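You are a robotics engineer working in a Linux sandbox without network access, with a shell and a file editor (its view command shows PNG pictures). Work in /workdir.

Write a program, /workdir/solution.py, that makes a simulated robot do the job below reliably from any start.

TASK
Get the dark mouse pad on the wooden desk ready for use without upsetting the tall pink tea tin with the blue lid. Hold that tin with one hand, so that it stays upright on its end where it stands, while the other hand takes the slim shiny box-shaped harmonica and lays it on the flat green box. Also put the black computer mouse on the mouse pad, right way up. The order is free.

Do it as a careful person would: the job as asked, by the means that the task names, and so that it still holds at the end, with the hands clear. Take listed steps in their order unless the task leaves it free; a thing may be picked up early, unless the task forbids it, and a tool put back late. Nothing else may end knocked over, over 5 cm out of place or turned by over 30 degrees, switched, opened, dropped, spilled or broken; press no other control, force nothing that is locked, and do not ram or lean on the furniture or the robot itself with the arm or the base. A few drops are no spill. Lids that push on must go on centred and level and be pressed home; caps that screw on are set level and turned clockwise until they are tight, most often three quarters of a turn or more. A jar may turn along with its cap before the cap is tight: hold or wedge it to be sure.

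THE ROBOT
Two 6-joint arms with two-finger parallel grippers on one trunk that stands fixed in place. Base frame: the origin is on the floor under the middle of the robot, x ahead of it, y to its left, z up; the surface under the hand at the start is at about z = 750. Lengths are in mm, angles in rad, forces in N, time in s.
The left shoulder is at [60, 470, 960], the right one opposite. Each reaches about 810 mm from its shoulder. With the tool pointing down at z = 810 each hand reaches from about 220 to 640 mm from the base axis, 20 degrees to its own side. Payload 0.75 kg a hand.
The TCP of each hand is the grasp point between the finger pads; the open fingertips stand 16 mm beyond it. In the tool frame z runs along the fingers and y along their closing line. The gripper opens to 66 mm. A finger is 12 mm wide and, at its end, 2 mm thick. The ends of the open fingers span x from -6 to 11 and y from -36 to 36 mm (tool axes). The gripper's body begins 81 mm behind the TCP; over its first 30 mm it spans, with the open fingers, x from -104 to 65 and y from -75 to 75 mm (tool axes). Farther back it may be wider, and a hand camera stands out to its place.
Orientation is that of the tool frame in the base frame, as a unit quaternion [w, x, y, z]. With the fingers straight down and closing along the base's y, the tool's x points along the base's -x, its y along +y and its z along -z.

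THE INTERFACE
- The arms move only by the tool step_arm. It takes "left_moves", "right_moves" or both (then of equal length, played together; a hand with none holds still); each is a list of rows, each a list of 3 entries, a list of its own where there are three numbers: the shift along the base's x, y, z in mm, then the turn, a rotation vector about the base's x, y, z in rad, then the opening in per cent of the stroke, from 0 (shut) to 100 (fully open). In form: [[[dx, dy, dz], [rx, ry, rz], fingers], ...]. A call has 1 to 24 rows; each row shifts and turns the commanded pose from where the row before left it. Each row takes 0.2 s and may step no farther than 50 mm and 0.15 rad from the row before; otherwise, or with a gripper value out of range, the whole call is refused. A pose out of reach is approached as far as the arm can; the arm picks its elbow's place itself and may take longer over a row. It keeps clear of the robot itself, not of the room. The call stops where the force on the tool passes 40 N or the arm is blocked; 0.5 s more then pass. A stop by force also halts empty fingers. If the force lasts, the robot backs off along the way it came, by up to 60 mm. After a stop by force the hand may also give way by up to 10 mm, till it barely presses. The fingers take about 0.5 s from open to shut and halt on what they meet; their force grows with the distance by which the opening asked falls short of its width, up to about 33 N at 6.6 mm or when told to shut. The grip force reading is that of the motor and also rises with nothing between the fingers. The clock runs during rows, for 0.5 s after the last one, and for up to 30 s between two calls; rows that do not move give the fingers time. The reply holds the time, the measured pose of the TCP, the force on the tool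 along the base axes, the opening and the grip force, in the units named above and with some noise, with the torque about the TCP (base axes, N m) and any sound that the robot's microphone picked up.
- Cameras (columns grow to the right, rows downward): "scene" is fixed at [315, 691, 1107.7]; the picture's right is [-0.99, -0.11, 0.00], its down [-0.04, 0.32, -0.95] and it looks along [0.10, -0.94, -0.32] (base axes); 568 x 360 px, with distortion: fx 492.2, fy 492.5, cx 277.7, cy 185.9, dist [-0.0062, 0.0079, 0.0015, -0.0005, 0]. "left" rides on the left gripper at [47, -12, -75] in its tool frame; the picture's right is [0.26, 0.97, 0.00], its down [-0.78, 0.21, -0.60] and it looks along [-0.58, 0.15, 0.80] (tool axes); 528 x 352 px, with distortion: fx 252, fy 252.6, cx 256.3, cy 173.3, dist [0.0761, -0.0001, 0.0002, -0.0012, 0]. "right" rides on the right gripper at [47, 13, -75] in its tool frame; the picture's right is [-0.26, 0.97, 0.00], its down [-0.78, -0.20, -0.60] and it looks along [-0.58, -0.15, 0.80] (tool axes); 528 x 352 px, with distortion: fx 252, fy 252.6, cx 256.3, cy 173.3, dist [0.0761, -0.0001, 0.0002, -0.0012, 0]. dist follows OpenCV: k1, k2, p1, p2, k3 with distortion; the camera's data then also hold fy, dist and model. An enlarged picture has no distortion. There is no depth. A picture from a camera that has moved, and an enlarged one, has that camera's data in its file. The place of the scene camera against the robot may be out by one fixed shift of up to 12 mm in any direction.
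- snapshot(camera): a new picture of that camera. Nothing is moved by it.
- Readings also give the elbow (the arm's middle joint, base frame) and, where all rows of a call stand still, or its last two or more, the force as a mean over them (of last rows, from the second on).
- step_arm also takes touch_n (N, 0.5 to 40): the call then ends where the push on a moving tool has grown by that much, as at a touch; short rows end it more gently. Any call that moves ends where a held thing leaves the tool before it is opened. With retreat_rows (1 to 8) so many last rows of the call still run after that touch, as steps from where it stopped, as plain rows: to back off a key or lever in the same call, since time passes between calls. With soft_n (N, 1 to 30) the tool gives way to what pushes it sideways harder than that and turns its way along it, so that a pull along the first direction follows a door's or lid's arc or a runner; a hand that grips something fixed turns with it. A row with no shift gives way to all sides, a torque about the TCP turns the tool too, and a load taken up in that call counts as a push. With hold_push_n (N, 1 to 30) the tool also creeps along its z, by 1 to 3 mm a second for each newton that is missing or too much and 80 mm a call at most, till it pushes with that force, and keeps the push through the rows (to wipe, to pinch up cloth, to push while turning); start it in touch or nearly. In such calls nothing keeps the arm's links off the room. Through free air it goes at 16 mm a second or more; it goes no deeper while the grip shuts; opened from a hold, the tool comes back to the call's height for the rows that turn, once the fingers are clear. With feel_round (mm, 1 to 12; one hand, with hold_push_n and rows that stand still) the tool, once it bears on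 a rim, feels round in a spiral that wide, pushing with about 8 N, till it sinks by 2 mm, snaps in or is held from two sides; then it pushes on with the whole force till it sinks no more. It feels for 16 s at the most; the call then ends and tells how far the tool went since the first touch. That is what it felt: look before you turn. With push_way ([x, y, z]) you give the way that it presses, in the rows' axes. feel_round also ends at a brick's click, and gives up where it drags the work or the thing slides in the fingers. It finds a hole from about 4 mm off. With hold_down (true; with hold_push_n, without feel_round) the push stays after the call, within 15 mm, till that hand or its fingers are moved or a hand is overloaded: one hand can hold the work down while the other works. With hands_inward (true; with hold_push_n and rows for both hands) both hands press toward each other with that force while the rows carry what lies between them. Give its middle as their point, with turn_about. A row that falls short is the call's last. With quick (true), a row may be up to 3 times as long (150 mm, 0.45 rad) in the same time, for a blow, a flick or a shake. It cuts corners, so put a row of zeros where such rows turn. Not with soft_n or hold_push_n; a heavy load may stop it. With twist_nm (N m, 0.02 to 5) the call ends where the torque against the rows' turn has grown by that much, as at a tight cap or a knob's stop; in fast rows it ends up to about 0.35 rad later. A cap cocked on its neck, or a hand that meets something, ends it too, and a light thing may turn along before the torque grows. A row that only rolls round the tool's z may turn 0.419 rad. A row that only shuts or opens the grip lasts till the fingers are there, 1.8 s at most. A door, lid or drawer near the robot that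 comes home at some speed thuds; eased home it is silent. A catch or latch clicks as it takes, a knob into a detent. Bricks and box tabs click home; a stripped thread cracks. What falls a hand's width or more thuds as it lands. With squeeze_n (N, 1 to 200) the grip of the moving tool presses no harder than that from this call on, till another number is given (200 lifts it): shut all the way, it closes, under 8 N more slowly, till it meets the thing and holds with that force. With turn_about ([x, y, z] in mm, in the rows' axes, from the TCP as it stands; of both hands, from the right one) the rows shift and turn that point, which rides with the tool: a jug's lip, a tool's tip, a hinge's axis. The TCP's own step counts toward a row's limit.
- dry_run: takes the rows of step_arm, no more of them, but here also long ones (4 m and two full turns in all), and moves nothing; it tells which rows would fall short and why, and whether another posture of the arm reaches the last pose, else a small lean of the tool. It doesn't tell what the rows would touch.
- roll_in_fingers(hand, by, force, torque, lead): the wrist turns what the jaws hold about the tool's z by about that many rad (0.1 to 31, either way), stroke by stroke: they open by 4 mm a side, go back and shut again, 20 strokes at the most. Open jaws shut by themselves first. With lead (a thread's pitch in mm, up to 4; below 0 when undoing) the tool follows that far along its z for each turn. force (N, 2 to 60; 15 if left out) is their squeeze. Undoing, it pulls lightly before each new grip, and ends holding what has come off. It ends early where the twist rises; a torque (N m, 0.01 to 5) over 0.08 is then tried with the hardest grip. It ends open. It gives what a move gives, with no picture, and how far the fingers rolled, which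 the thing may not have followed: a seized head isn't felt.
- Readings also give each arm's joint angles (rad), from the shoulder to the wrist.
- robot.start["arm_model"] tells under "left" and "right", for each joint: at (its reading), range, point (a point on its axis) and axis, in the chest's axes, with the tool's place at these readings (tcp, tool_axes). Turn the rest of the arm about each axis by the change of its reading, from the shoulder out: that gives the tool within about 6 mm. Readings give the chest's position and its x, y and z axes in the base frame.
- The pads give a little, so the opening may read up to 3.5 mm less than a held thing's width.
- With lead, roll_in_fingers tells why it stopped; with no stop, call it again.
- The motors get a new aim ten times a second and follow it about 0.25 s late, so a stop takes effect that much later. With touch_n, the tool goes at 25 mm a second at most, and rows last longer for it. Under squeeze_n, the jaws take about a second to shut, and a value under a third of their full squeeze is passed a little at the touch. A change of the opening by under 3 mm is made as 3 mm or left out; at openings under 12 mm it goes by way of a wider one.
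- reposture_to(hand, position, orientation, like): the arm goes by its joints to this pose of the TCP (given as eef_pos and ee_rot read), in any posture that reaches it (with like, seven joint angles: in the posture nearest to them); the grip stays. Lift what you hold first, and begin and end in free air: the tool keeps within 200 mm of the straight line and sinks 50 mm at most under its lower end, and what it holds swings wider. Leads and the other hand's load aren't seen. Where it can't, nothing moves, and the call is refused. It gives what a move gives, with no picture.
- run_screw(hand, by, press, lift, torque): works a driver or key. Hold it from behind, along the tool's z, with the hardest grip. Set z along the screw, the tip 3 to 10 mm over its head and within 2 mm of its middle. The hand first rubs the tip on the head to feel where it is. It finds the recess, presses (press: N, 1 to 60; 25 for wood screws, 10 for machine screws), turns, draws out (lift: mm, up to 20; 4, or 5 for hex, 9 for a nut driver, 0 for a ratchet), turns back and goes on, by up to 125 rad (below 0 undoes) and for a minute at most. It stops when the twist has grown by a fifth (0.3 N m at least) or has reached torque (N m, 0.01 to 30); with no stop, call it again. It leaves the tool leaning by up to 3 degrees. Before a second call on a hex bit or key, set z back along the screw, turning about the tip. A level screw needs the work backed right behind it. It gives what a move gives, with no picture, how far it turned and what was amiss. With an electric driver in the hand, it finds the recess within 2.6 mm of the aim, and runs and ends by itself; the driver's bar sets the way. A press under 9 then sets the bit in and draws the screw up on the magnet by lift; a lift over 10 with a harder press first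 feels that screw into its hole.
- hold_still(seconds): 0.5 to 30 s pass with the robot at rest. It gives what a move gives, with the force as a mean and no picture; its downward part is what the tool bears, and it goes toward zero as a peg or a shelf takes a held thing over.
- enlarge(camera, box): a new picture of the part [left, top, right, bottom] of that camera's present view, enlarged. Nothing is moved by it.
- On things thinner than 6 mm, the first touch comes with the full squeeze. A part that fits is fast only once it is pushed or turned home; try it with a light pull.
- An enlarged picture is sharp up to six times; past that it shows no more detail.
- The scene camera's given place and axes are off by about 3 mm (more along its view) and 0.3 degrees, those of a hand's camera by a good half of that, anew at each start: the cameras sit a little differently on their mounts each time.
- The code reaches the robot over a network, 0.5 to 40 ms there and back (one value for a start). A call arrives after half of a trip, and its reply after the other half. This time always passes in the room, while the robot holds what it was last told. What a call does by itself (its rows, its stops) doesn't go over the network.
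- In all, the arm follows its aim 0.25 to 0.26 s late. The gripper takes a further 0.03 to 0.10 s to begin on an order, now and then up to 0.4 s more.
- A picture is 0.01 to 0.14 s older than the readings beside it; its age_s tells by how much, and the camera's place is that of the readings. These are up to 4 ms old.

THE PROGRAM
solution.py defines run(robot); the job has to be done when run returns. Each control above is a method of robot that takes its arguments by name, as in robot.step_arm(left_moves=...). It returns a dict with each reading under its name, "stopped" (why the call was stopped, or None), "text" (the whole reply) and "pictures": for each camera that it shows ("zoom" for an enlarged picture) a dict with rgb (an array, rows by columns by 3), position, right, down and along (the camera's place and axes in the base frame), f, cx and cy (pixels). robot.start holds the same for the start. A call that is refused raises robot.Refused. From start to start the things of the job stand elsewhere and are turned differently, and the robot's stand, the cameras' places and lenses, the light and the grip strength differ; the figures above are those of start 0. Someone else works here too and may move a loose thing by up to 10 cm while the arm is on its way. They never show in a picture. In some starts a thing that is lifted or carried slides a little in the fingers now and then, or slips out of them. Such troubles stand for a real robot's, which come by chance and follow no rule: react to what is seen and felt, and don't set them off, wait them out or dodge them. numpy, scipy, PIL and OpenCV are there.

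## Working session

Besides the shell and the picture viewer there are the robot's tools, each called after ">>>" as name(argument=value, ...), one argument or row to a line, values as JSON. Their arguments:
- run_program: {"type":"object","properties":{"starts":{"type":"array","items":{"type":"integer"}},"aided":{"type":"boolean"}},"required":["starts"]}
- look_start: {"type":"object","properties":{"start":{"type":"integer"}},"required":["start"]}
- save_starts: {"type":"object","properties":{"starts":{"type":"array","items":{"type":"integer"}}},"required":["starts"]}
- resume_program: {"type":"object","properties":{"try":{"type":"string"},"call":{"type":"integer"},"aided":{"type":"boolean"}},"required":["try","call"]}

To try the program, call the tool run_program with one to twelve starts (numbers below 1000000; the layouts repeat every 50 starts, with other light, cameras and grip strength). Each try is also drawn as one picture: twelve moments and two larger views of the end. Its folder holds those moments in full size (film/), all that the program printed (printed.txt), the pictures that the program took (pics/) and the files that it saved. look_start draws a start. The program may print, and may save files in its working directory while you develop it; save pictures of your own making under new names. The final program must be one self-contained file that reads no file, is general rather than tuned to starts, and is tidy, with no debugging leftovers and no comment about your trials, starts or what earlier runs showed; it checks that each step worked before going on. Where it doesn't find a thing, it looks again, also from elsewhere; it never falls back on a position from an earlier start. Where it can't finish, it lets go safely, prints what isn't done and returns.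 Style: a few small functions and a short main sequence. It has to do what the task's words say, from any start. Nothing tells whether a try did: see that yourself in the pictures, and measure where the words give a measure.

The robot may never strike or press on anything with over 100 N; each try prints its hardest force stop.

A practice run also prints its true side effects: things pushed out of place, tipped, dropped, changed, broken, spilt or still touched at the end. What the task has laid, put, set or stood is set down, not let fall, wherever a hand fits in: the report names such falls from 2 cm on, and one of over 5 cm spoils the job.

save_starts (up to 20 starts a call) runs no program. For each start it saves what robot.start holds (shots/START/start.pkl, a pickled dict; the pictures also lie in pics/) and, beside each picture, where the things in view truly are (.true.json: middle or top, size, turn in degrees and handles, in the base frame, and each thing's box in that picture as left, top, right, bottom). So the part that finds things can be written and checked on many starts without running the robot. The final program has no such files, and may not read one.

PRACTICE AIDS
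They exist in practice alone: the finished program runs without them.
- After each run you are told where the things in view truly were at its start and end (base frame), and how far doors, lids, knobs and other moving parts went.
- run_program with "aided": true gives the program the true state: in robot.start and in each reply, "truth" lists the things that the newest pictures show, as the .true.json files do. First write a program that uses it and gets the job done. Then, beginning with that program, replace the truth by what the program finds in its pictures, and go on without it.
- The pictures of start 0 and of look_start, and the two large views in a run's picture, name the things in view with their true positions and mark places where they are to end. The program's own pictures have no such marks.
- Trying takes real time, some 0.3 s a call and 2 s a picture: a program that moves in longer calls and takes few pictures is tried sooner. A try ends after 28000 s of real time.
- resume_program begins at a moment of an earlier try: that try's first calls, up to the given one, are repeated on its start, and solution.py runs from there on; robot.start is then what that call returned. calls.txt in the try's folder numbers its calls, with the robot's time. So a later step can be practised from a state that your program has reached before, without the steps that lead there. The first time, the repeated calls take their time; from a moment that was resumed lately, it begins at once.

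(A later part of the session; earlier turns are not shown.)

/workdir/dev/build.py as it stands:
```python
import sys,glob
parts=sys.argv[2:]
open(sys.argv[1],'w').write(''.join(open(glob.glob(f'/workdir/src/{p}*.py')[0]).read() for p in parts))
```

>>> run_program(
  starts=[51302,730458,390874,208215,829260,813450,270045,778293,547216,320262,766797,733618],
)

```text
start 51302: the program ran to its end; ended at 571 s after 211 calls; force stops 8, the hardest at 40 N; side effects: none; picture: runs/049_start51302/film.png
truly, at the start (base frame, mm): tea tin middle [430.0, 75.0, 809.0], turned -169.0 degrees; harmonica middle [447.0, -52.0, 763.0], turned 150.0 degrees; green string box middle [316.0, -278.0, 755.0], turned -88.0 degrees; wireless mouse middle [546.0, -277.0, 769.0], turned -8.0 degrees; mouse pad top [505.0, -9.0, 753.0], turned -90.0 degrees; foam windscreen middle [294.0, 192.0, 981.0], turned 136.0 degrees; microphone middle [287.0, 187.0, 949.0], turned to -0.0 degrees (shut -25.0, open 25.0); microphone mute button middle [257.0, 175.0, 925.0], slid to -0.0 (shut 0.0, open 2.0); computer glass door middle [492.0, -357.0, 958.0], turned to -0.0 degrees (shut 0.0, open 42.0); microphone plug middle [269.0, 173.0, 866.0], turned -90.0 degrees; lid middle [430.0, 75.0, 860.0], turned -169.0 degrees; boom head middle [339.0, 247.0, 903.0], turned to -0.0 degrees (shut -45.0, open 12.0); toy robot middle [363.0, -381.0, 820.0], turned -140.0 degrees; green string box flap middle [315.0, -278.0, 761.0], turned to -0.0 degrees (shut 0.0, open 150.0); upper case fan middle [405.0, -559.0, 986.0], turned to 0.0 degrees (shut 0.0, open 360.0); mouse back button middle [517.0, -273.0, 769.0], slid to -0.0 (shut 0.0, open 1.0)
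truly, at the end (base frame, mm): tea tin middle [425.0, 71.0, 809.0], turned -169.0 degrees; harmonica middle [312.0, -279.0, 772.0], turned 140.0 degrees; green string box middle [313.0, -282.0, 755.0], turned -88.0 degrees; wireless mouse middle [534.0, -45.0, 772.0], turned 92.0 degrees; mouse pad top [503.0, -11.0, 753.0], turned -90.0 degrees; boom upper arm middle [468.0, 380.0, 965.0], turned to 0.0 degrees (shut -12.0, open 45.0); furry clip microphone middle [517.0, 430.0, 1009.0], turned -90.0 degrees; boom upper link middle [483.0, 396.0, 945.0], turned to 0.0 degrees (shut -12.0, open 45.0); toy robot middle [363.0, -382.0, 820.0], turned -140.0 degrees; boom head middle [339.0, 247.0, 903.0], turned to -0.0 degrees (shut -45.0, open 12.0); foam windscreen middle [294.0, 192.0, 981.0], turned 136.0 degrees; green string box flap middle [312.0, -282.0, 761.0], turned to -0.0 degrees (shut 0.0, open 150.0); computer glass door middle [493.0, -358.0, 958.0], turned to -0.0 degrees (shut 0.0, open 42.0); microphone middle [287.0, 187.0, 949.0], turned to -0.0 degrees (shut -25.0, open 25.0); upper case fan middle [405.0, -560.0, 986.0], turned to -0.0 degrees (shut 0.0, open 360.0); mobile phone middle [336.0, 630.0, 754.0], turned -78.0 degrees
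truly, parts that move: microphone turns from -25 (shut) to 25 (open) degrees: -0 at the start, -0 to -0 on the way, -0 at the end; microphone mute button slides from 0 (shut) to 2 (open) mm: -0 at the start, -0 to -0 on the way, -0 at the end; computer glass door turns from 0 (shut) to 42 (open) degrees: -0 at the start, -0 to -0 on the way, -0 at the end; boom head turns from -45 (shut) to 12 (open) degrees: -0 at the start, -0 to -0 on the way, -0 at the end; green string box flap turns from 0 (shut) to 150 (open) degrees: -0 at the start, -0 to -0 on the way, -0 at the end; upper case fan turns from 0 (shut) to 360 (open) degrees: 0 at the start, 0 to 0 on the way, -0 at the end; mouse back button slides from 0 (shut) to 1 (open) mm: -0 at the start, -0 to 1 on the way, -0 at the end; forward arrow key slides from 0 (shut) to 4 (open) mm: -0 at the start, -0 to -0 on the way, -0 at the end

start 730458: the simulator could not run this start; take another

start 390874: the program ran to its end; ended at 329 s after 116 calls; force stops 0; side effects: none; picture: runs/049_start390874/film.png
truly, at the start (base frame, mm): tea tin middle [558.0, 147.0, 809.0], turned 108.0 degrees; harmonica middle [542.0, 32.0, 763.0], turned -13.0 degrees; green string box middle [324.0, -177.0, 755.0], turned -170.0 degrees; wireless mouse middle [534.0, -153.0, 769.0], turned 80.0 degrees; mouse pad top [505.0, 91.0, 753.0], turned -90.0 degrees; foam windscreen middle [294.0, 292.0, 981.0], turned 136.0 degrees; microphone middle [287.0, 287.0, 949.0], turned to -0.0 degrees (shut -25.0, open 25.0); microphone mute button middle [257.0, 275.0, 925.0], slid to -0.0 (shut 0.0, open 2.0); microphone plug middle [269.0, 273.0, 866.0], turned -90.0 degrees; microphone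 cable middle [295.0, 296.0, 868.0]; computer glass door middle [492.0, -257.0, 958.0], turned to 0.0 degrees (shut 0.0, open 42.0); lid middle [558.0, 147.0, 860.0], turned 108.0 degrees; green string box flap middle [324.0, -176.0, 761.0], turned to -0.0 degrees (shut 0.0, open 150.0); toy robot middle [363.0, -281.0, 820.0], turned -140.0 degrees; forward arrow key middle [484.0, 267.0, 778.0], slid to -0.0 (shut 0.0, open 4.0); down arrow key middle [484.0, 287.0, 778.0], slid to -0.0 (shut 0.0, open 4.0)
truly, at the end (base frame, mm): tea tin middle [562.0, 142.0, 809.0], turned 108.0 degrees; harmonica middle [327.0, -180.0, 772.0], turned -36.0 degrees; green string box middle [324.0, -177.0, 755.0], turned -170.0 degrees; wireless mouse middle [492.0, 36.0, 772.0], turned 97.0 degrees; mouse pad top [506.0, 89.0, 753.0], turned -90.0 degrees; foam windscreen middle [294.0, 292.0, 981.0], turned 136.0 degrees; boom head middle [339.0, 347.0, 903.0], turned to -0.0 degrees (shut -45.0, open 12.0); microphone middle [287.0, 287.0, 949.0], turned to -0.0 degrees (shut -25.0, open 25.0); boom upper arm middle [468.0, 480.0, 965.0], turned to 0.0 degrees (shut -12.0, open 45.0); furry clip microphone middle [517.0, 530.0, 1009.0], turned -90.0 degrees; boom upper link middle [483.0, 496.0, 945.0], turned to 0.0 degrees (shut -12.0, open 45.0); upper case fan middle [405.0, -460.0, 986.0], turned to 0.0 degrees (shut 0.0, open 360.0); microphone cable middle [295.0, 296.0, 868.0]; microphone plug middle [269.0, 273.0, 866.0], turned -90.0 degrees; toy robot middle [363.0, -281.0, 820.0], turned -140.0 degrees; computer glass door middle [492.0, -257.0, 958.0], turned to 0.0 degrees (shut 0.0, open 42.0)
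truly, parts that move: microphone turns from -25 (shut) to 25 (open) degrees: -0 at the start, -0 to -0 on the way, -0 at the end; microphone mute button slides from 0 (shut) to 2 (open) mm: -0 at the start, -0 to -0 on the way, -0 at the end; computer glass door turns from 0 (shut) to 42 (open) degrees: 0 at the start, 0 to 0 on the way, 0 at the end; green string box flap turns from 0 (shut) to 150 (open) degrees: -0 at the start, -0 to -0 on the way, -0 at the end; forward arrow key slides from 0 (shut) to 4 (open) mm: -0 at the start, -0 to -0 on the way, -0 at the end; down arrow key slides from 0 (shut) to 4 (open) mm: -0 at the start, -0 to -0 on the way, -0 at the end; end key slides from 0 (shut) to 4 (open) mm: -0 at the start, -0 to -0 on the way, -0 at the end; back arrow key slides from 0 (shut) to 4 (open) mm: -0 at the start, -0 to -0 on the way, -0 at the end

start 208215: the program ran to its end; ended at 314 s after 117 calls; force stops 0; side effects: none; picture: runs/049_start208215/film.png
truly, at the start (base frame, mm): tea tin middle [572.0, 210.0, 809.0], turned -74.0 degrees; harmonica middle [459.0, 141.0, 763.0], turned 22.0 degrees; green string box middle [426.0, -111.0, 755.0], turned 5.0 degrees; wireless mouse middle [563.0, -118.0, 769.0], turned 61.0 degrees; mouse pad top [555.0, 141.0, 753.0], turned -90.0 degrees; foam windscreen middle [344.0, 342.0, 981.0], turned 136.0 degrees; microphone middle [337.0, 337.0, 949.0], turned to -0.0 degrees (shut -25.0, open 25.0); microphone mute button middle [307.0, 325.0, 925.0], slid to -0.0 (shut 0.0, open 2.0); microphone plug middle [319.0, 323.0, 866.0], turned -90.0 degrees; computer glass door middle [542.0, -207.0, 958.0], turned to 0.0 degrees (shut 0.0, open 42.0); toy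 robot middle [413.0, -231.0, 820.0], turned -140.0 degrees; lid middle [572.0, 210.0, 860.0], turned -74.0 degrees; green string box flap middle [426.0, -112.0, 761.0], turned to -0.0 degrees (shut 0.0, open 150.0); upper case fan middle [455.0, -410.0, 986.0], turned to 0.0 degrees (shut 0.0, open 360.0); forward arrow key middle [534.0, 317.0, 778.0], slid to -0.0 (shut 0.0, open 4.0); down arrow key middle [534.0, 336.0, 778.0], slid to -0.0 (shut 0.0, open 4.0)
truly, at the end (base frame, mm): tea tin middle [574.0, 202.0, 809.0], turned -74.0 degrees; harmonica middle [431.0, -114.0, 772.0], turned -39.0 degrees; green string box middle [426.0, -111.0, 755.0], turned 5.0 degrees; wireless mouse middle [512.0, 58.0, 772.0], turned 125.0 degrees; mouse pad top [556.0, 138.0, 753.0], turned -90.0 degrees; foam windscreen middle [344.0, 342.0, 981.0], turned 136.0 degrees; microphone middle [337.0, 337.0, 949.0], turned to -0.0 degrees (shut -25.0, open 25.0); boom head middle [389.0, 397.0, 903.0], turned to -0.0 degrees (shut -45.0, open 12.0); microphone cable middle [345.0, 346.0, 868.0]; microphone plug middle [319.0, 323.0, 866.0], turned -90.0 degrees; boom upper arm middle [518.0, 530.0, 965.0], turned to 0.0 degrees (shut -12.0, open 45.0); upper case fan middle [455.0, -410.0, 986.0], turned to 0.0 degrees (shut 0.0, open 360.0); boom upper link middle [533.0, 546.0, 945.0], turned to 0.0 degrees (shut -12.0, open 45.0); toy robot middle [413.0, -231.0, 820.0], turned -140.0 degrees; lower case fan middle [455.0, -410.0, 864.0], turned to 0.0 degrees (shut 0.0, open 360.0); computer glass door middle [542.0, -207.0, 958.0], turned to 0.0 degrees (shut 0.0, open 42.0)
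truly, parts that move: microphone turns from -25 (shut) to 25 (open) degrees: -0 at the start, -0 to -0 on the way, -0 at the end; microphone mute button slides from 0 (shut) to 2 (open) mm: -0 at the start, -0 to -0 on the way, -0 at the end; computer glass door turns from 0 (shut) to 42 (open) degrees: 0 at the start, 0 to 0 on the way, 0 at the end; green string box flap turns from 0 (shut) to 150 (open) degrees: -0 at the start, -0 to -0 on the way, -0 at the end; upper case fan turns from 0 (shut) to 360 (open) degrees: 0 at the start, 0 to 0 on the way, 0 at the end; forward arrow key slides from 0 (shut) to 4 (open) mm: -0 at the start, -0 to -0 on the way, -0 at the end; down arrow key slides from 0 (shut) to 4 (open) mm: -0 at the start, -0 to -0 on the way, -0 at the end; end key slides from 0 (shut) to 4 (open) mm: -0 at the start, -0 to -0 on the way, -0 at the end

start 829260: the program ran to its end; ended at 413 s after 153 calls; force stops 0; side effects: none; picture: runs/049_start829260/film.png
truly, at the start (base frame, mm): tea tin middle [488.0, 140.0, 809.0], turned -44.0 degrees; harmonica middle [471.0, 27.0, 763.0], turned 52.0 degrees; green string box middle [363.0, -161.0, 755.0], turned -13.0 degrees; wireless mouse middle [487.0, -151.0, 769.0], turned 13.0 degrees; mouse pad top [505.0, 91.0, 753.0], turned -90.0 degrees; foam windscreen middle [294.0, 292.0, 981.0], turned 136.0 degrees; microphone middle [287.0, 287.0, 949.0], turned to -0.0 degrees (shut -25.0, open 25.0); microphone mute button middle [257.0, 275.0, 925.0], slid to -0.0 (shut 0.0, open 2.0); microphone plug middle [269.0, 273.0, 866.0], turned -90.0 degrees; computer glass door middle [492.0, -257.0, 958.0], turned to 0.0 degrees (shut 0.0, open 42.0);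 toy robot middle [363.0, -281.0, 820.0], turned -140.0 degrees; lid middle [488.0, 140.0, 860.0], turned -44.0 degrees; green string box flap middle [363.0, -162.0, 761.0], turned to -0.0 degrees (shut 0.0, open 150.0); mouse forward button middle [455.0, -143.0, 769.0], slid to -0.0 (shut 0.0, open 1.0); mouse back button middle [459.0, -158.0, 769.0], slid to -0.0 (shut 0.0, open 1.0); main mouse button middle [465.0, -124.0, 774.0], slid to -0.0 (shut 0.0, open 1.0)
truly, at the end (base frame, mm): tea tin middle [485.0, 128.0, 809.0], turned -44.0 degrees; harmonica middle [359.0, -163.0, 772.0], turned -56.0 degrees; green string box middle [362.0, -159.0, 755.0], turned -13.0 degrees; wireless mouse middle [486.0, 12.0, 772.0], turned 106.0 degrees; mouse pad top [504.0, 87.0, 753.0], turned -90.0 degrees; foam windscreen middle [294.0, 292.0, 981.0], turned 136.0 degrees; boom head middle [339.0, 347.0, 903.0], turned to -0.0 degrees (shut -45.0, open 12.0); boom upper arm middle [468.0, 480.0, 965.0], turned to 0.0 degrees (shut -12.0, open 45.0); microphone middle [287.0, 287.0, 949.0], turned to -0.0 degrees (shut -25.0, open 25.0); computer power button middle [367.0, -490.0, 1134.0], slid to -0.0 (shut 0.0, open 2.0); boom upper link middle [483.0, 496.0, 945.0], turned to 0.0 degrees (shut -12.0, open 45.0); computer lighting button middle [395.0, -490.0, 1134.0], slid to -0.0 (shut 0.0, open 2.0); upper case fan middle [405.0, -460.0, 986.0], turned to 0.0 degrees (shut 0.0, open 360.0); microphone cable middle [295.0, 296.0, 868.0]; microphone plug middle [269.0, 273.0, 866.0], turned -90.0 degrees; toy robot middle [363.0, -281.0, 820.0], turned -140.0 degrees
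truly, parts that move: microphone turns from -25 (shut) to 25 (open) degrees: -0 at the start, -0 to -0 on the way, -0 at the end; microphone mute button slides from 0 (shut) to 2 (open) mm: -0 at the start, -0 to -0 on the way, -0 at the end; computer glass door turns from 0 (shut) to 42 (open) degrees: 0 at the start, 0 to 0 on the way, 0 at the end; green string box flap turns from 0 (shut) to 150 (open) degrees: -0 at the start, -0 to -0 on the way, -0 at the end; mouse forward button slides from 0 (shut) to 1 (open) mm: -0 at the start, -0 to -0 on the way, -0 at the end; mouse back button slides from 0 (shut) to 1 (open) mm: -0 at the start, -0 to 1 on the way, -0 at the end; main mouse button slides from 0 (shut) to 1 (open) mm: -0 at the start, -0 to -0 on the way, -0 at the end; forward arrow key slides from 0 (shut) to 4 (open) mm: -0 at the start, -0 to -0 on the way, -0 at the end

start 813450: the simulator could not run this start; take another

start 270045: the program ran to its end; ended at 320 s after 116 calls; force stops 0; side effects: none; picture: runs/049_start270045/film.png
truly, at the start (base frame, mm): tea tin middle [620.0, 174.0, 809.0], turned 66.0 degrees; harmonica middle [498.0, 101.0, 763.0], turned 29.0 degrees; green string box middle [416.0, -108.0, 755.0], turned -179.0 degrees; wireless mouse middle [566.0, -134.0, 769.0], turned -106.0 degrees; computer glass door middle [542.0, -207.0, 958.0], turned to 0.0 degrees (shut 0.0, open 42.0); toy robot middle [413.0, -231.0, 820.0], turned -140.0 degrees; green string box flap middle [416.0, -107.0, 761.0], turned to -0.0 degrees (shut 0.0, open 150.0); furry clip microphone middle [567.0, 580.0, 1009.0], turned -90.0 degrees; boom upper arm middle [518.0, 530.0, 965.0],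 turned to 0.0 degrees (shut -12.0, open 45.0); mobile phone middle [386.0, 780.0, 754.0], turned -78.0 degrees; boom upper link middle [533.0, 546.0, 945.0], turned to 0.0 degrees (shut -12.0, open 45.0); orange usb stick middle [374.0, 855.0, 754.0], turned -71.0 degrees; upper case fan middle [455.0, -410.0, 986.0], turned to 0.0 degrees (shut 0.0, open 360.0); boom elbow middle [633.0, 655.0, 1004.0], turned to -0.0 degrees (shut -35.0, open 15.0); string winder head middle [495.0, 814.0, 757.0], turned to 0.0 degrees (shut 0.0, open 360.0); second mouse button middle [591.0, -158.0, 773.0], slid to -0.0 (shut 0.0, open 1.0)
truly, at the end (base frame, mm): tea tin middle [628.0, 171.0, 809.0], turned 66.0 degrees; harmonica middle [417.0, -113.0, 772.0], turned -47.0 degrees; green string box middle [416.0, -108.0, 755.0], turned -178.0 degrees; wireless mouse middle [526.0, 83.0, 772.0], turned -52.0 degrees; mouse pad top [557.0, 141.0, 753.0], turned -90.0 degrees; foam windscreen middle [344.0, 342.0, 981.0], turned 136.0 degrees; microphone middle [337.0, 337.0, 949.0], turned to -0.0 degrees (shut -25.0, open 25.0); boom head middle [389.0, 397.0, 903.0], turned to -0.0 degrees (shut -45.0, open 12.0); microphone cable middle [345.0, 346.0, 868.0]; microphone plug middle [319.0, 323.0, 866.0], turned -90.0 degrees; boom upper arm middle [518.0, 530.0, 965.0], turned to 0.0 degrees (shut -12.0, open 45.0); upper case fan middle [455.0, -410.0, 986.0], turned to 0.0 degrees (shut 0.0, open 360.0); boom upper link middle [533.0, 546.0, 945.0], turned to 0.0 degrees (shut -12.0, open 45.0); furry clip microphone middle [567.0, 580.0, 1009.0], turned -90.0 degrees; toy robot middle [413.0, -231.0, 820.0], turned -140.0 degrees; lower case fan middle [455.0, -410.0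, 864.0], turned to 0.0 degrees (shut 0.0, open 360.0)
truly, parts that move: computer glass door turns from 0 (shut) to 42 (open) degrees: 0 at the start, 0 to 0 on the way, 0 at the end; green string box flap turns from 0 (shut) to 150 (open) degrees: -0 at the start, -0 to -0 on the way, -0 at the end; boom upper arm turns from -12 (shut) to 45 (open) degrees: 0 at the start, 0 to 0 on the way, 0 at the end; boom upper link turns from -12 (shut) to 45 (open) degrees: 0 at the start, 0 to 0 on the way, 0 at the end; upper case fan turns from 0 (shut) to 360 (open) degrees: 0 at the start, 0 to 0 on the way, 0 at the end; boom elbow turns from -35 (shut) to 15 (open) degrees: -0 at the start, -0 to -0 on the way, -0 at the end; string winder head turns from 0 (shut) to 360 (open) degrees: 0 at the start, 0 to 0 on the way, 0 at the end; second mouse button slides from 0 (shut) to 1 (open) mm: -0 at the start, -0 to -0 on the way, -0 at the end

start 778293: the program ran to its end; ended at 363 s after 140 calls; force stops 0; side effects: none; picture: runs/049_start778293/film.png
truly, at the start (base frame, mm): tea tin middle [577.0, 92.0, 809.0], turned 36.0 degrees; harmonica middle [586.0, -36.0, 763.0], turned 163.0 degrees; green string box middle [378.0, -202.0, 755.0], turned 99.0 degrees; wireless mouse middle [498.0, -195.0, 769.0], turned 6.0 degrees; mouse pad top [555.0, 41.0, 753.0], turned -90.0 degrees; mobile phone middle [386.0, 680.0, 754.0], turned -78.0 degrees; orange usb stick middle [374.0, 755.0, 754.0], turned -71.0 degrees; tuner power button middle [413.0, 786.0, 768.0], slid to -0.0 (shut 0.0, open 2.0); string winder head middle [495.0, 714.0, 757.0], turned to 0.0 degrees (shut 0.0, open 360.0); guitar tuner middle [430.0,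 820.0, 758.0], turned -98.0 degrees; furry clip microphone middle [567.0, 480.0, 1009.0], turned -90.0 degrees; boom upper link middle [533.0, 446.0, 945.0], turned to 0.0 degrees (shut -12.0, open 45.0); boom upper arm middle [518.0, 430.0, 965.0], turned to 0.0 degrees (shut -12.0, open 45.0); boom elbow middle [633.0, 555.0, 1004.0], turned to -0.0 degrees (shut -35.0, open 15.0); string winder middle [554.0, 702.0, 758.0], turned -28.0 degrees; white guitar pick middle [378.0, 880.0, 751.0], turned -90.0 degrees
truly, at the end (base frame, mm): tea tin middle [579.0, 90.0, 809.0], turned 35.0 degrees; harmonica middle [378.0, -203.0, 772.0], turned 142.0 degrees; green string box middle [378.0, -202.0, 755.0], turned 99.0 degrees; wireless mouse middle [527.0, -38.0, 772.0], turned 104.0 degrees; mouse pad top [556.0, 42.0, 753.0], turned -90.0 degrees; foam windscreen middle [344.0, 242.0, 981.0], turned 136.0 degrees; boom upper arm middle [518.0, 430.0, 965.0], turned to 0.0 degrees (shut -12.0, open 45.0); boom head middle [389.0, 297.0, 903.0], turned to -0.0 degrees (shut -45.0, open 12.0); microphone middle [337.0, 237.0, 949.0], turned to -0.0 degrees (shut -25.0, open 25.0); furry clip microphone middle [567.0, 480.0, 1009.0], turned -90.0 degrees; boom upper link middle [533.0, 446.0, 945.0], turned to 0.0 degrees (shut -12.0, open 45.0); toy robot middle [413.0, -331.0, 820.0], turned -140.0 degrees; microphone cable middle [345.0, 246.0, 868.0]; microphone plug middle [319.0, 223.0, 866.0], turned -90.0 degrees; green string box flap middle [379.0, -202.0, 761.0], turned to -0.0 degrees (shut 0.0, open 150.0); computer glass door middle [542.0, -307.0, 958.0], turned to 0.0 degrees (shut 0.0, open 42.0)
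truly, parts that move: tuner power button slides from 0 (shut) to 2 (open) mm: -0 at the start, -0 to -0 on the way, -0 at the end; string winder head turns from 0 (shut) to 360 (open) degrees: 0 at the start, 0 to 0 on the way, 0 at the end; boom upper link turns from -12 (shut) to 45 (open) degrees: 0 at the start, 0 to 0 on the way, 0 at the end; boom upper arm turns from -12 (shut) to 45 (open) degrees: 0 at the start, 0 to 0 on the way, 0 at the end; boom elbow turns from -35 (shut) to 15 (open) degrees: -0 at the start, -0 to -0 on the way, -0 at the end; boom head turns from -45 (shut) to 12 (open) degrees: -0 at the start, -0 to -0 on the way, -0 at the end; microphone turns from -25 (shut) to 25 (open) degrees: -0 at the start, -0 to -0 on the way, -0 at the end; green string box flap turns from 0 (shut) to 150 (open) degrees: -0 at the start, -0 to -0 on the way, -0 at the end

start 547216: the program ran to its end; ended at 290 s after 106 calls; force stops 0; side effects: none; picture: runs/049_start547216/film.png
truly, at the start (base frame, mm): tea tin middle [430.0, 84.0, 809.0], turned 55.0 degrees; harmonica middle [505.0, -75.0, 763.0], turned -175.0 degrees; green string box middle [331.0, -198.0, 755.0], turned 88.0 degrees; wireless mouse middle [532.0, -219.0, 769.0], turned 35.0 degrees; mouse pad top [505.0, 41.0, 753.0], turned -90.0 degrees; foam windscreen middle [294.0, 242.0, 981.0], turned 136.0 degrees; lid middle [430.0, 84.0, 860.0], turned 55.0 degrees; microphone middle [287.0, 237.0, 949.0], turned to -0.0 degrees (shut -25.0, open 25.0); microphone plug middle [269.0, 223.0, 866.0], turned -90.0 degrees; microphone cable middle [295.0, 246.0, 868.0]; boom head middle [339.0, 297.0, 903.0], turned to -0.0 degrees (shut -45.0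, open 12.0); computer glass door middle [492.0, -307.0, 958.0], turned to 0.0 degrees (shut 0.0, open 42.0); toy robot middle [363.0, -331.0, 820.0], turned -140.0 degrees; green string box flap middle [332.0, -198.0, 761.0], turned to -0.0 degrees (shut 0.0, open 150.0); forward arrow key middle [484.0, 217.0, 778.0], slid to -0.0 (shut 0.0, open 4.0); end key middle [503.0, 217.0, 780.0], slid to -0.0 (shut 0.0, open 4.0)
truly, at the end (base frame, mm): tea tin middle [428.0, 80.0, 809.0], turned 56.0 degrees; harmonica middle [338.0, -194.0, 772.0], turned 134.0 degrees; green string box middle [332.0, -198.0, 755.0], turned 88.0 degrees; wireless mouse middle [547.0, -47.0, 772.0], turned 86.0 degrees; mouse pad top [505.0, 41.0, 753.0], turned -90.0 degrees; boom upper arm middle [468.0, 430.0, 965.0], turned to 0.0 degrees (shut -12.0, open 45.0); furry clip microphone middle [517.0, 480.0, 1009.0], turned -90.0 degrees; boom upper link middle [483.0, 446.0, 945.0], turned to 0.0 degrees (shut -12.0, open 45.0); foam windscreen middle [294.0, 242.0, 981.0], turned 136.0 degrees; boom head middle [339.0, 297.0, 903.0], turned to -0.0 degrees (shut -45.0, open 12.0); microphone middle [287.0, 237.0, 949.0], turned to -0.0 degrees (shut -25.0, open 25.0); toy robot middle [363.0, -331.0, 820.0], turned -140.0 degrees; upper case fan middle [405.0, -510.0, 986.0], turned to 0.0 degrees (shut 0.0, open 360.0); microphone cable middle [295.0, 246.0, 868.0]; microphone plug middle [269.0, 223.0, 866.0], turned -90.0 degrees; computer glass door middle [492.0, -307.0, 958.0], turned to 0.0 degrees (shut 0.0, open 42.0)
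truly, parts that move: microphone turns from -25 (shut) to 25 (open) degrees: -0 at the start, -0 to -0 on the way, -0 at the end; boom head turns from -45 (shut) to 12 (open) degrees: -0 at the start, -0 to -0 on the way, -0 at the end; computer glass door turns from 0 (shut) to 42 (open) degrees: 0 at the start, 0 to 0 on the way, 0 at the end; green string box flap turns from 0 (shut) to 150 (open) degrees: -0 at the start, -0 to -0 on the way, -0 at the end; forward arrow key slides from 0 (shut) to 4 (open) mm: -0 at the start, -0 to -0 on the way, -0 at the end; end key slides from 0 (shut) to 4 (open) mm: -0 at the start, -0 to -0 on the way, -0 at the end; down arrow key slides from 0 (shut) to 4 (open) mm: -0 at the start, -0 to -0 on the way, -0 at the end; page down key slides from 0 (shut) to 4 (open) mm: -0 at the start, -0 to -0 on the way, -0 at the end

start 320262: the program ran to its end; ended at 495 s after 182 calls; force stops 0; side effects: none; picture: runs/049_start320262/film.png
truly, at the start (base frame, mm): tea tin middle [497.0, 141.0, 809.0], turned -87.0 degrees; harmonica middle [541.0, 46.0, 763.0], turned 166.0 degrees; green string box middle [373.0, -165.0, 755.0], turned 83.0 degrees; wireless mouse middle [565.0, -145.0, 769.0], turned -55.0 degrees; mouse pad top [555.0, 91.0, 753.0], turned -90.0 degrees; lid middle [497.0, 141.0, 860.0], turned -87.0 degrees; microphone middle [337.0, 287.0, 949.0], turned to -0.0 degrees (shut -25.0, open 25.0); foam windscreen middle [344.0, 292.0, 981.0], turned 136.0 degrees; microphone plug middle [319.0, 273.0, 866.0], turned -90.0 degrees; microphone cable middle [345.0, 296.0, 868.0]; computer glass door middle [542.0, -257.0, 958.0], turned to 0.0 degrees (shut 0.0, open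 42.0); forward arrow key middle [534.0, 268.0, 778.0], slid to -0.0 (shut 0.0, open 4.0); mouse pad middle [555.0, 91.0, 751.0], turned -89.0 degrees; end key middle [553.0, 267.0, 780.0], slid to -0.0 (shut 0.0, open 4.0); toy robot middle [413.0, -281.0, 820.0], turned -140.0 degrees; down arrow key middle [534.0, 287.0, 778.0], slid to -0.0 (shut 0.0, open 4.0)
truly, at the end (base frame, mm): tea tin middle [500.0, 127.0, 809.0], turned -86.0 degrees; harmonica middle [380.0, -163.0, 776.0], turned -53.0 degrees; green string box middle [373.0, -167.0, 755.0], turned 81.0 degrees; wireless mouse middle [536.0, 20.0, 772.0], turned -49.0 degrees; mouse pad top [557.0, 87.0, 753.0], turned -90.0 degrees; foam windscreen middle [344.0, 292.0, 981.0], turned 136.0 degrees; microphone middle [337.0, 287.0, 949.0], turned to -0.0 degrees (shut -25.0, open 25.0); boom head middle [389.0, 347.0, 903.0], turned to -0.0 degrees (shut -45.0, open 12.0); boom upper arm middle [518.0, 480.0, 965.0], turned to 0.0 degrees (shut -12.0, open 45.0); microphone cable middle [345.0, 296.0, 868.0]; microphone plug middle [319.0, 273.0, 866.0], turned -90.0 degrees; boom upper link middle [533.0, 496.0, 945.0], turned to 0.0 degrees (shut -12.0, open 45.0); furry clip microphone middle [567.0, 530.0, 1009.0], turned -90.0 degrees; upper case fan middle [455.0, -460.0, 986.0], turned to 0.0 degrees (shut 0.0, open 360.0); toy robot middle [413.0, -281.0, 820.0], turned -140.0 degrees; lower case fan middle [455.0, -460.0, 864.0], turned to 0.0 degrees (shut 0.0, open 360.0)
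truly, parts that move: microphone turns from -25 (shut) to 25 (open) degrees: -0 at the start, -0 to -0 on the way, -0 at the end; computer glass door turns from 0 (shut) to 42 (open) degrees: 0 at the start, 0 to 0 on the way, 0 at the end; forward arrow key slides from 0 (shut) to 4 (open) mm: -0 at the start, -0 to -0 on the way, -0 at the end; end key slides from 0 (shut) to 4 (open) mm: -0 at the start, -0 to -0 on the way, -0 at the end; down arrow key slides from 0 (shut) to 4 (open) mm: -0 at the start, -0 to -0 on the way, -0 at the end; up arrow key slides from 0 (shut) to 4 (open) mm: -0 at the start, -0 to -0 on the way, -0 at the end; page down key slides from 0 (shut) to 4 (open) mm: -0 at the start, -0 to -0 on the way, -0 at the end; boom head turns from -45 (shut) to 12 (open) degrees: -0 at the start, -0 to -0 on the way, -0 at the end

start 766797: the program ran to its end; ended at 375 s after 129 calls; force stops 0; side effects: none; picture: runs/049_start766797/film.png
truly, at the start (base frame, mm): tea tin middle [561.0, 156.0, 809.0], turned 59.0 degrees; harmonica middle [457.0, 41.0, 763.0], turned -176.0 degrees; green string box middle [353.0, -158.0, 755.0], turned 100.0 degrees; wireless mouse middle [514.0, -163.0, 769.0], turned -178.0 degrees; mouse pad top [505.0, 91.0, 753.0], turned -90.0 degrees; mobile phone middle [336.0, 730.0, 754.0], turned -78.0 degrees; computer glass door middle [492.0, -257.0, 958.0], turned to 0.0 degrees (shut 0.0, open 42.0); orange usb stick middle [324.0, 805.0, 754.0], turned -71.0 degrees; tuner power button middle [363.0, 836.0, 768.0], slid to -0.0 (shut 0.0, open 2.0); toy robot middle [363.0, -281.0, 820.0], turned -140.0 degrees; string winder head middle [445.0, 764.0, 757.0], turned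 to 0.0 degrees (shut 0.0, open 360.0); green string box flap middle [354.0, -158.0, 761.0], turned to -0.0 degrees (shut 0.0, open 150.0); guitar tuner middle [380.0, 870.0, 758.0], turned -98.0 degrees; string winder middle [504.0, 752.0, 758.0], turned -28.0 degrees; boom upper link middle [483.0, 496.0, 945.0], turned to 0.0 degrees (shut -12.0, open 45.0); boom upper arm middle [468.0, 480.0, 965.0], turned to 0.0 degrees (shut -12.0, open 45.0)
truly, at the end (base frame, mm): tea tin middle [568.0, 153.0, 809.0], turned 60.0 degrees; harmonica middle [354.0, -159.0, 772.0], turned 142.0 degrees; green string box middle [353.0, -158.0, 755.0], turned 100.0 degrees; wireless mouse middle [485.0, 42.0, 772.0], turned -63.0 degrees; mouse pad top [508.0, 90.0, 753.0], turned -90.0 degrees; foam windscreen middle [294.0, 292.0, 981.0], turned 136.0 degrees; boom upper arm middle [468.0, 480.0, 965.0], turned to 0.0 degrees (shut -12.0, open 45.0); boom head middle [339.0, 347.0, 903.0], turned to -0.0 degrees (shut -45.0, open 12.0); microphone middle [287.0, 287.0, 949.0], turned to -0.0 degrees (shut -25.0, open 25.0); boom upper link middle [483.0, 496.0, 945.0], turned to 0.0 degrees (shut -12.0, open 45.0); upper case fan middle [405.0, -460.0, 986.0], turned to 0.0 degrees (shut 0.0, open 360.0); microphone cable middle [295.0, 296.0, 868.0]; microphone plug middle [269.0, 273.0, 866.0], turned -90.0 degrees; toy robot middle [363.0, -281.0, 820.0], turned -140.0 degrees; computer glass door middle [492.0, -257.0, 958.0], turned to 0.0 degrees (shut 0.0, open 42.0); lower case fan middle [405.0, -460.0, 864.0], turned to 0.0 degrees (shut 0.0, open 360.0)
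truly, parts that move: computer glass door turns from 0 (shut) to 42 (open) degrees: 0 at the start, 0 to 0 on the way, 0 at the end; tuner power button slides from 0 (shut) to 2 (open) mm: -0 at the start, -0 to -0 on the way, -0 at the end; string winder head turns from 0 (shut) to 360 (open) degrees: 0 at the start, 0 to 0 on the way, 0 at the end; green string box flap turns from 0 (shut) to 150 (open) degrees: -0 at the start, -0 to -0 on the way, -0 at the end; boom upper link turns from -12 (shut) to 45 (open) degrees: 0 at the start, 0 to 0 on the way, 0 at the end; boom upper arm turns from -12 (shut) to 45 (open) degrees: 0 at the start, 0 to 0 on the way, 0 at the end; boom lower link turns from -15 (shut) to 35 (open) degrees: -0 at the start, -0 to -0 on the way, -0 at the end; boom elbow turns from -35 (shut) to 15 (open) degrees: -0 at the start, -0 to -0 on the way, -0 at the end

start 733618: the simulator could not run this start; take another
```

View /workdir/runs/049_start51302/film.png

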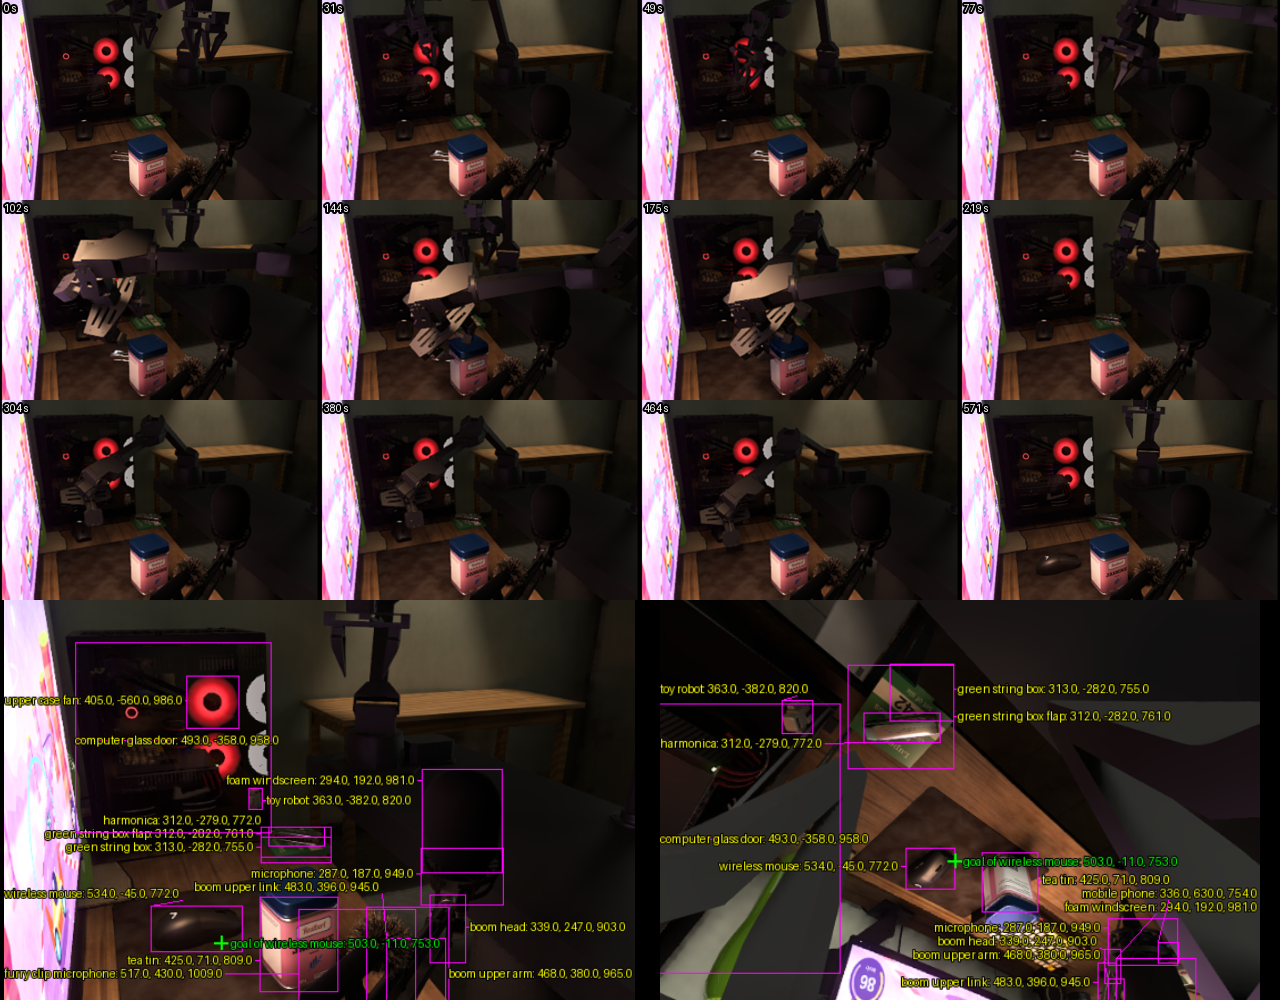

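View /workdir/runs/049_start320262/film.png

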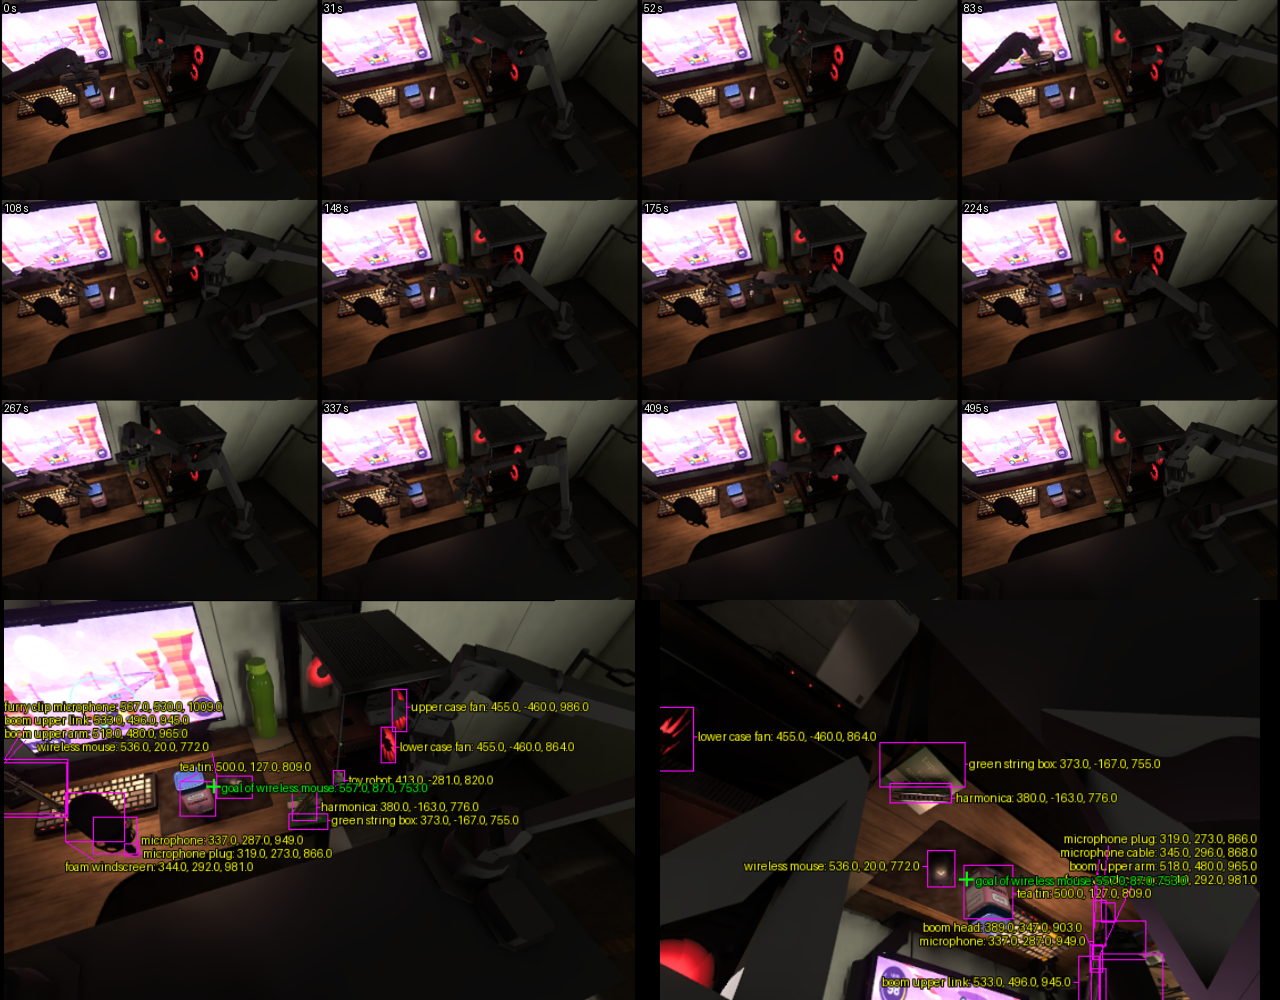

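```bash
cd /workdir/runs; ls 049_start51302 049_start51302/film; ls 049_start51302/pics | wc -l; cat 049_start*/printed.txt; sed -n 1,5p 049_start51302/calls.txt | cut -c1-300; grep -n -i -E "stop|click|thud" 049_start51302/calls.txt | cut -c1-200 | head -30
```

```text
049_start51302:
calls.txt
film
film.png
pics
printed.txt
solution.py

049_start51302/film:
00_0s.png
01_31s.png
02_49s.png
03_77s.png
04_102s.png
05_144s.png
06_175s.png
07_219s.png
08_304s.png
09_380s.png
10_464s.png
11_571s.png
72
1 3.4 s step_arm
2 3.4 s snapshot
3 5.9 s step_arm
4 5.9 s snapshot
5 8.5 s step_arm
```

```bash
cd /workdir; python dev/build.py solution.py p1 p2 p3 p4 p5 x0
```

```text
(no output)
```

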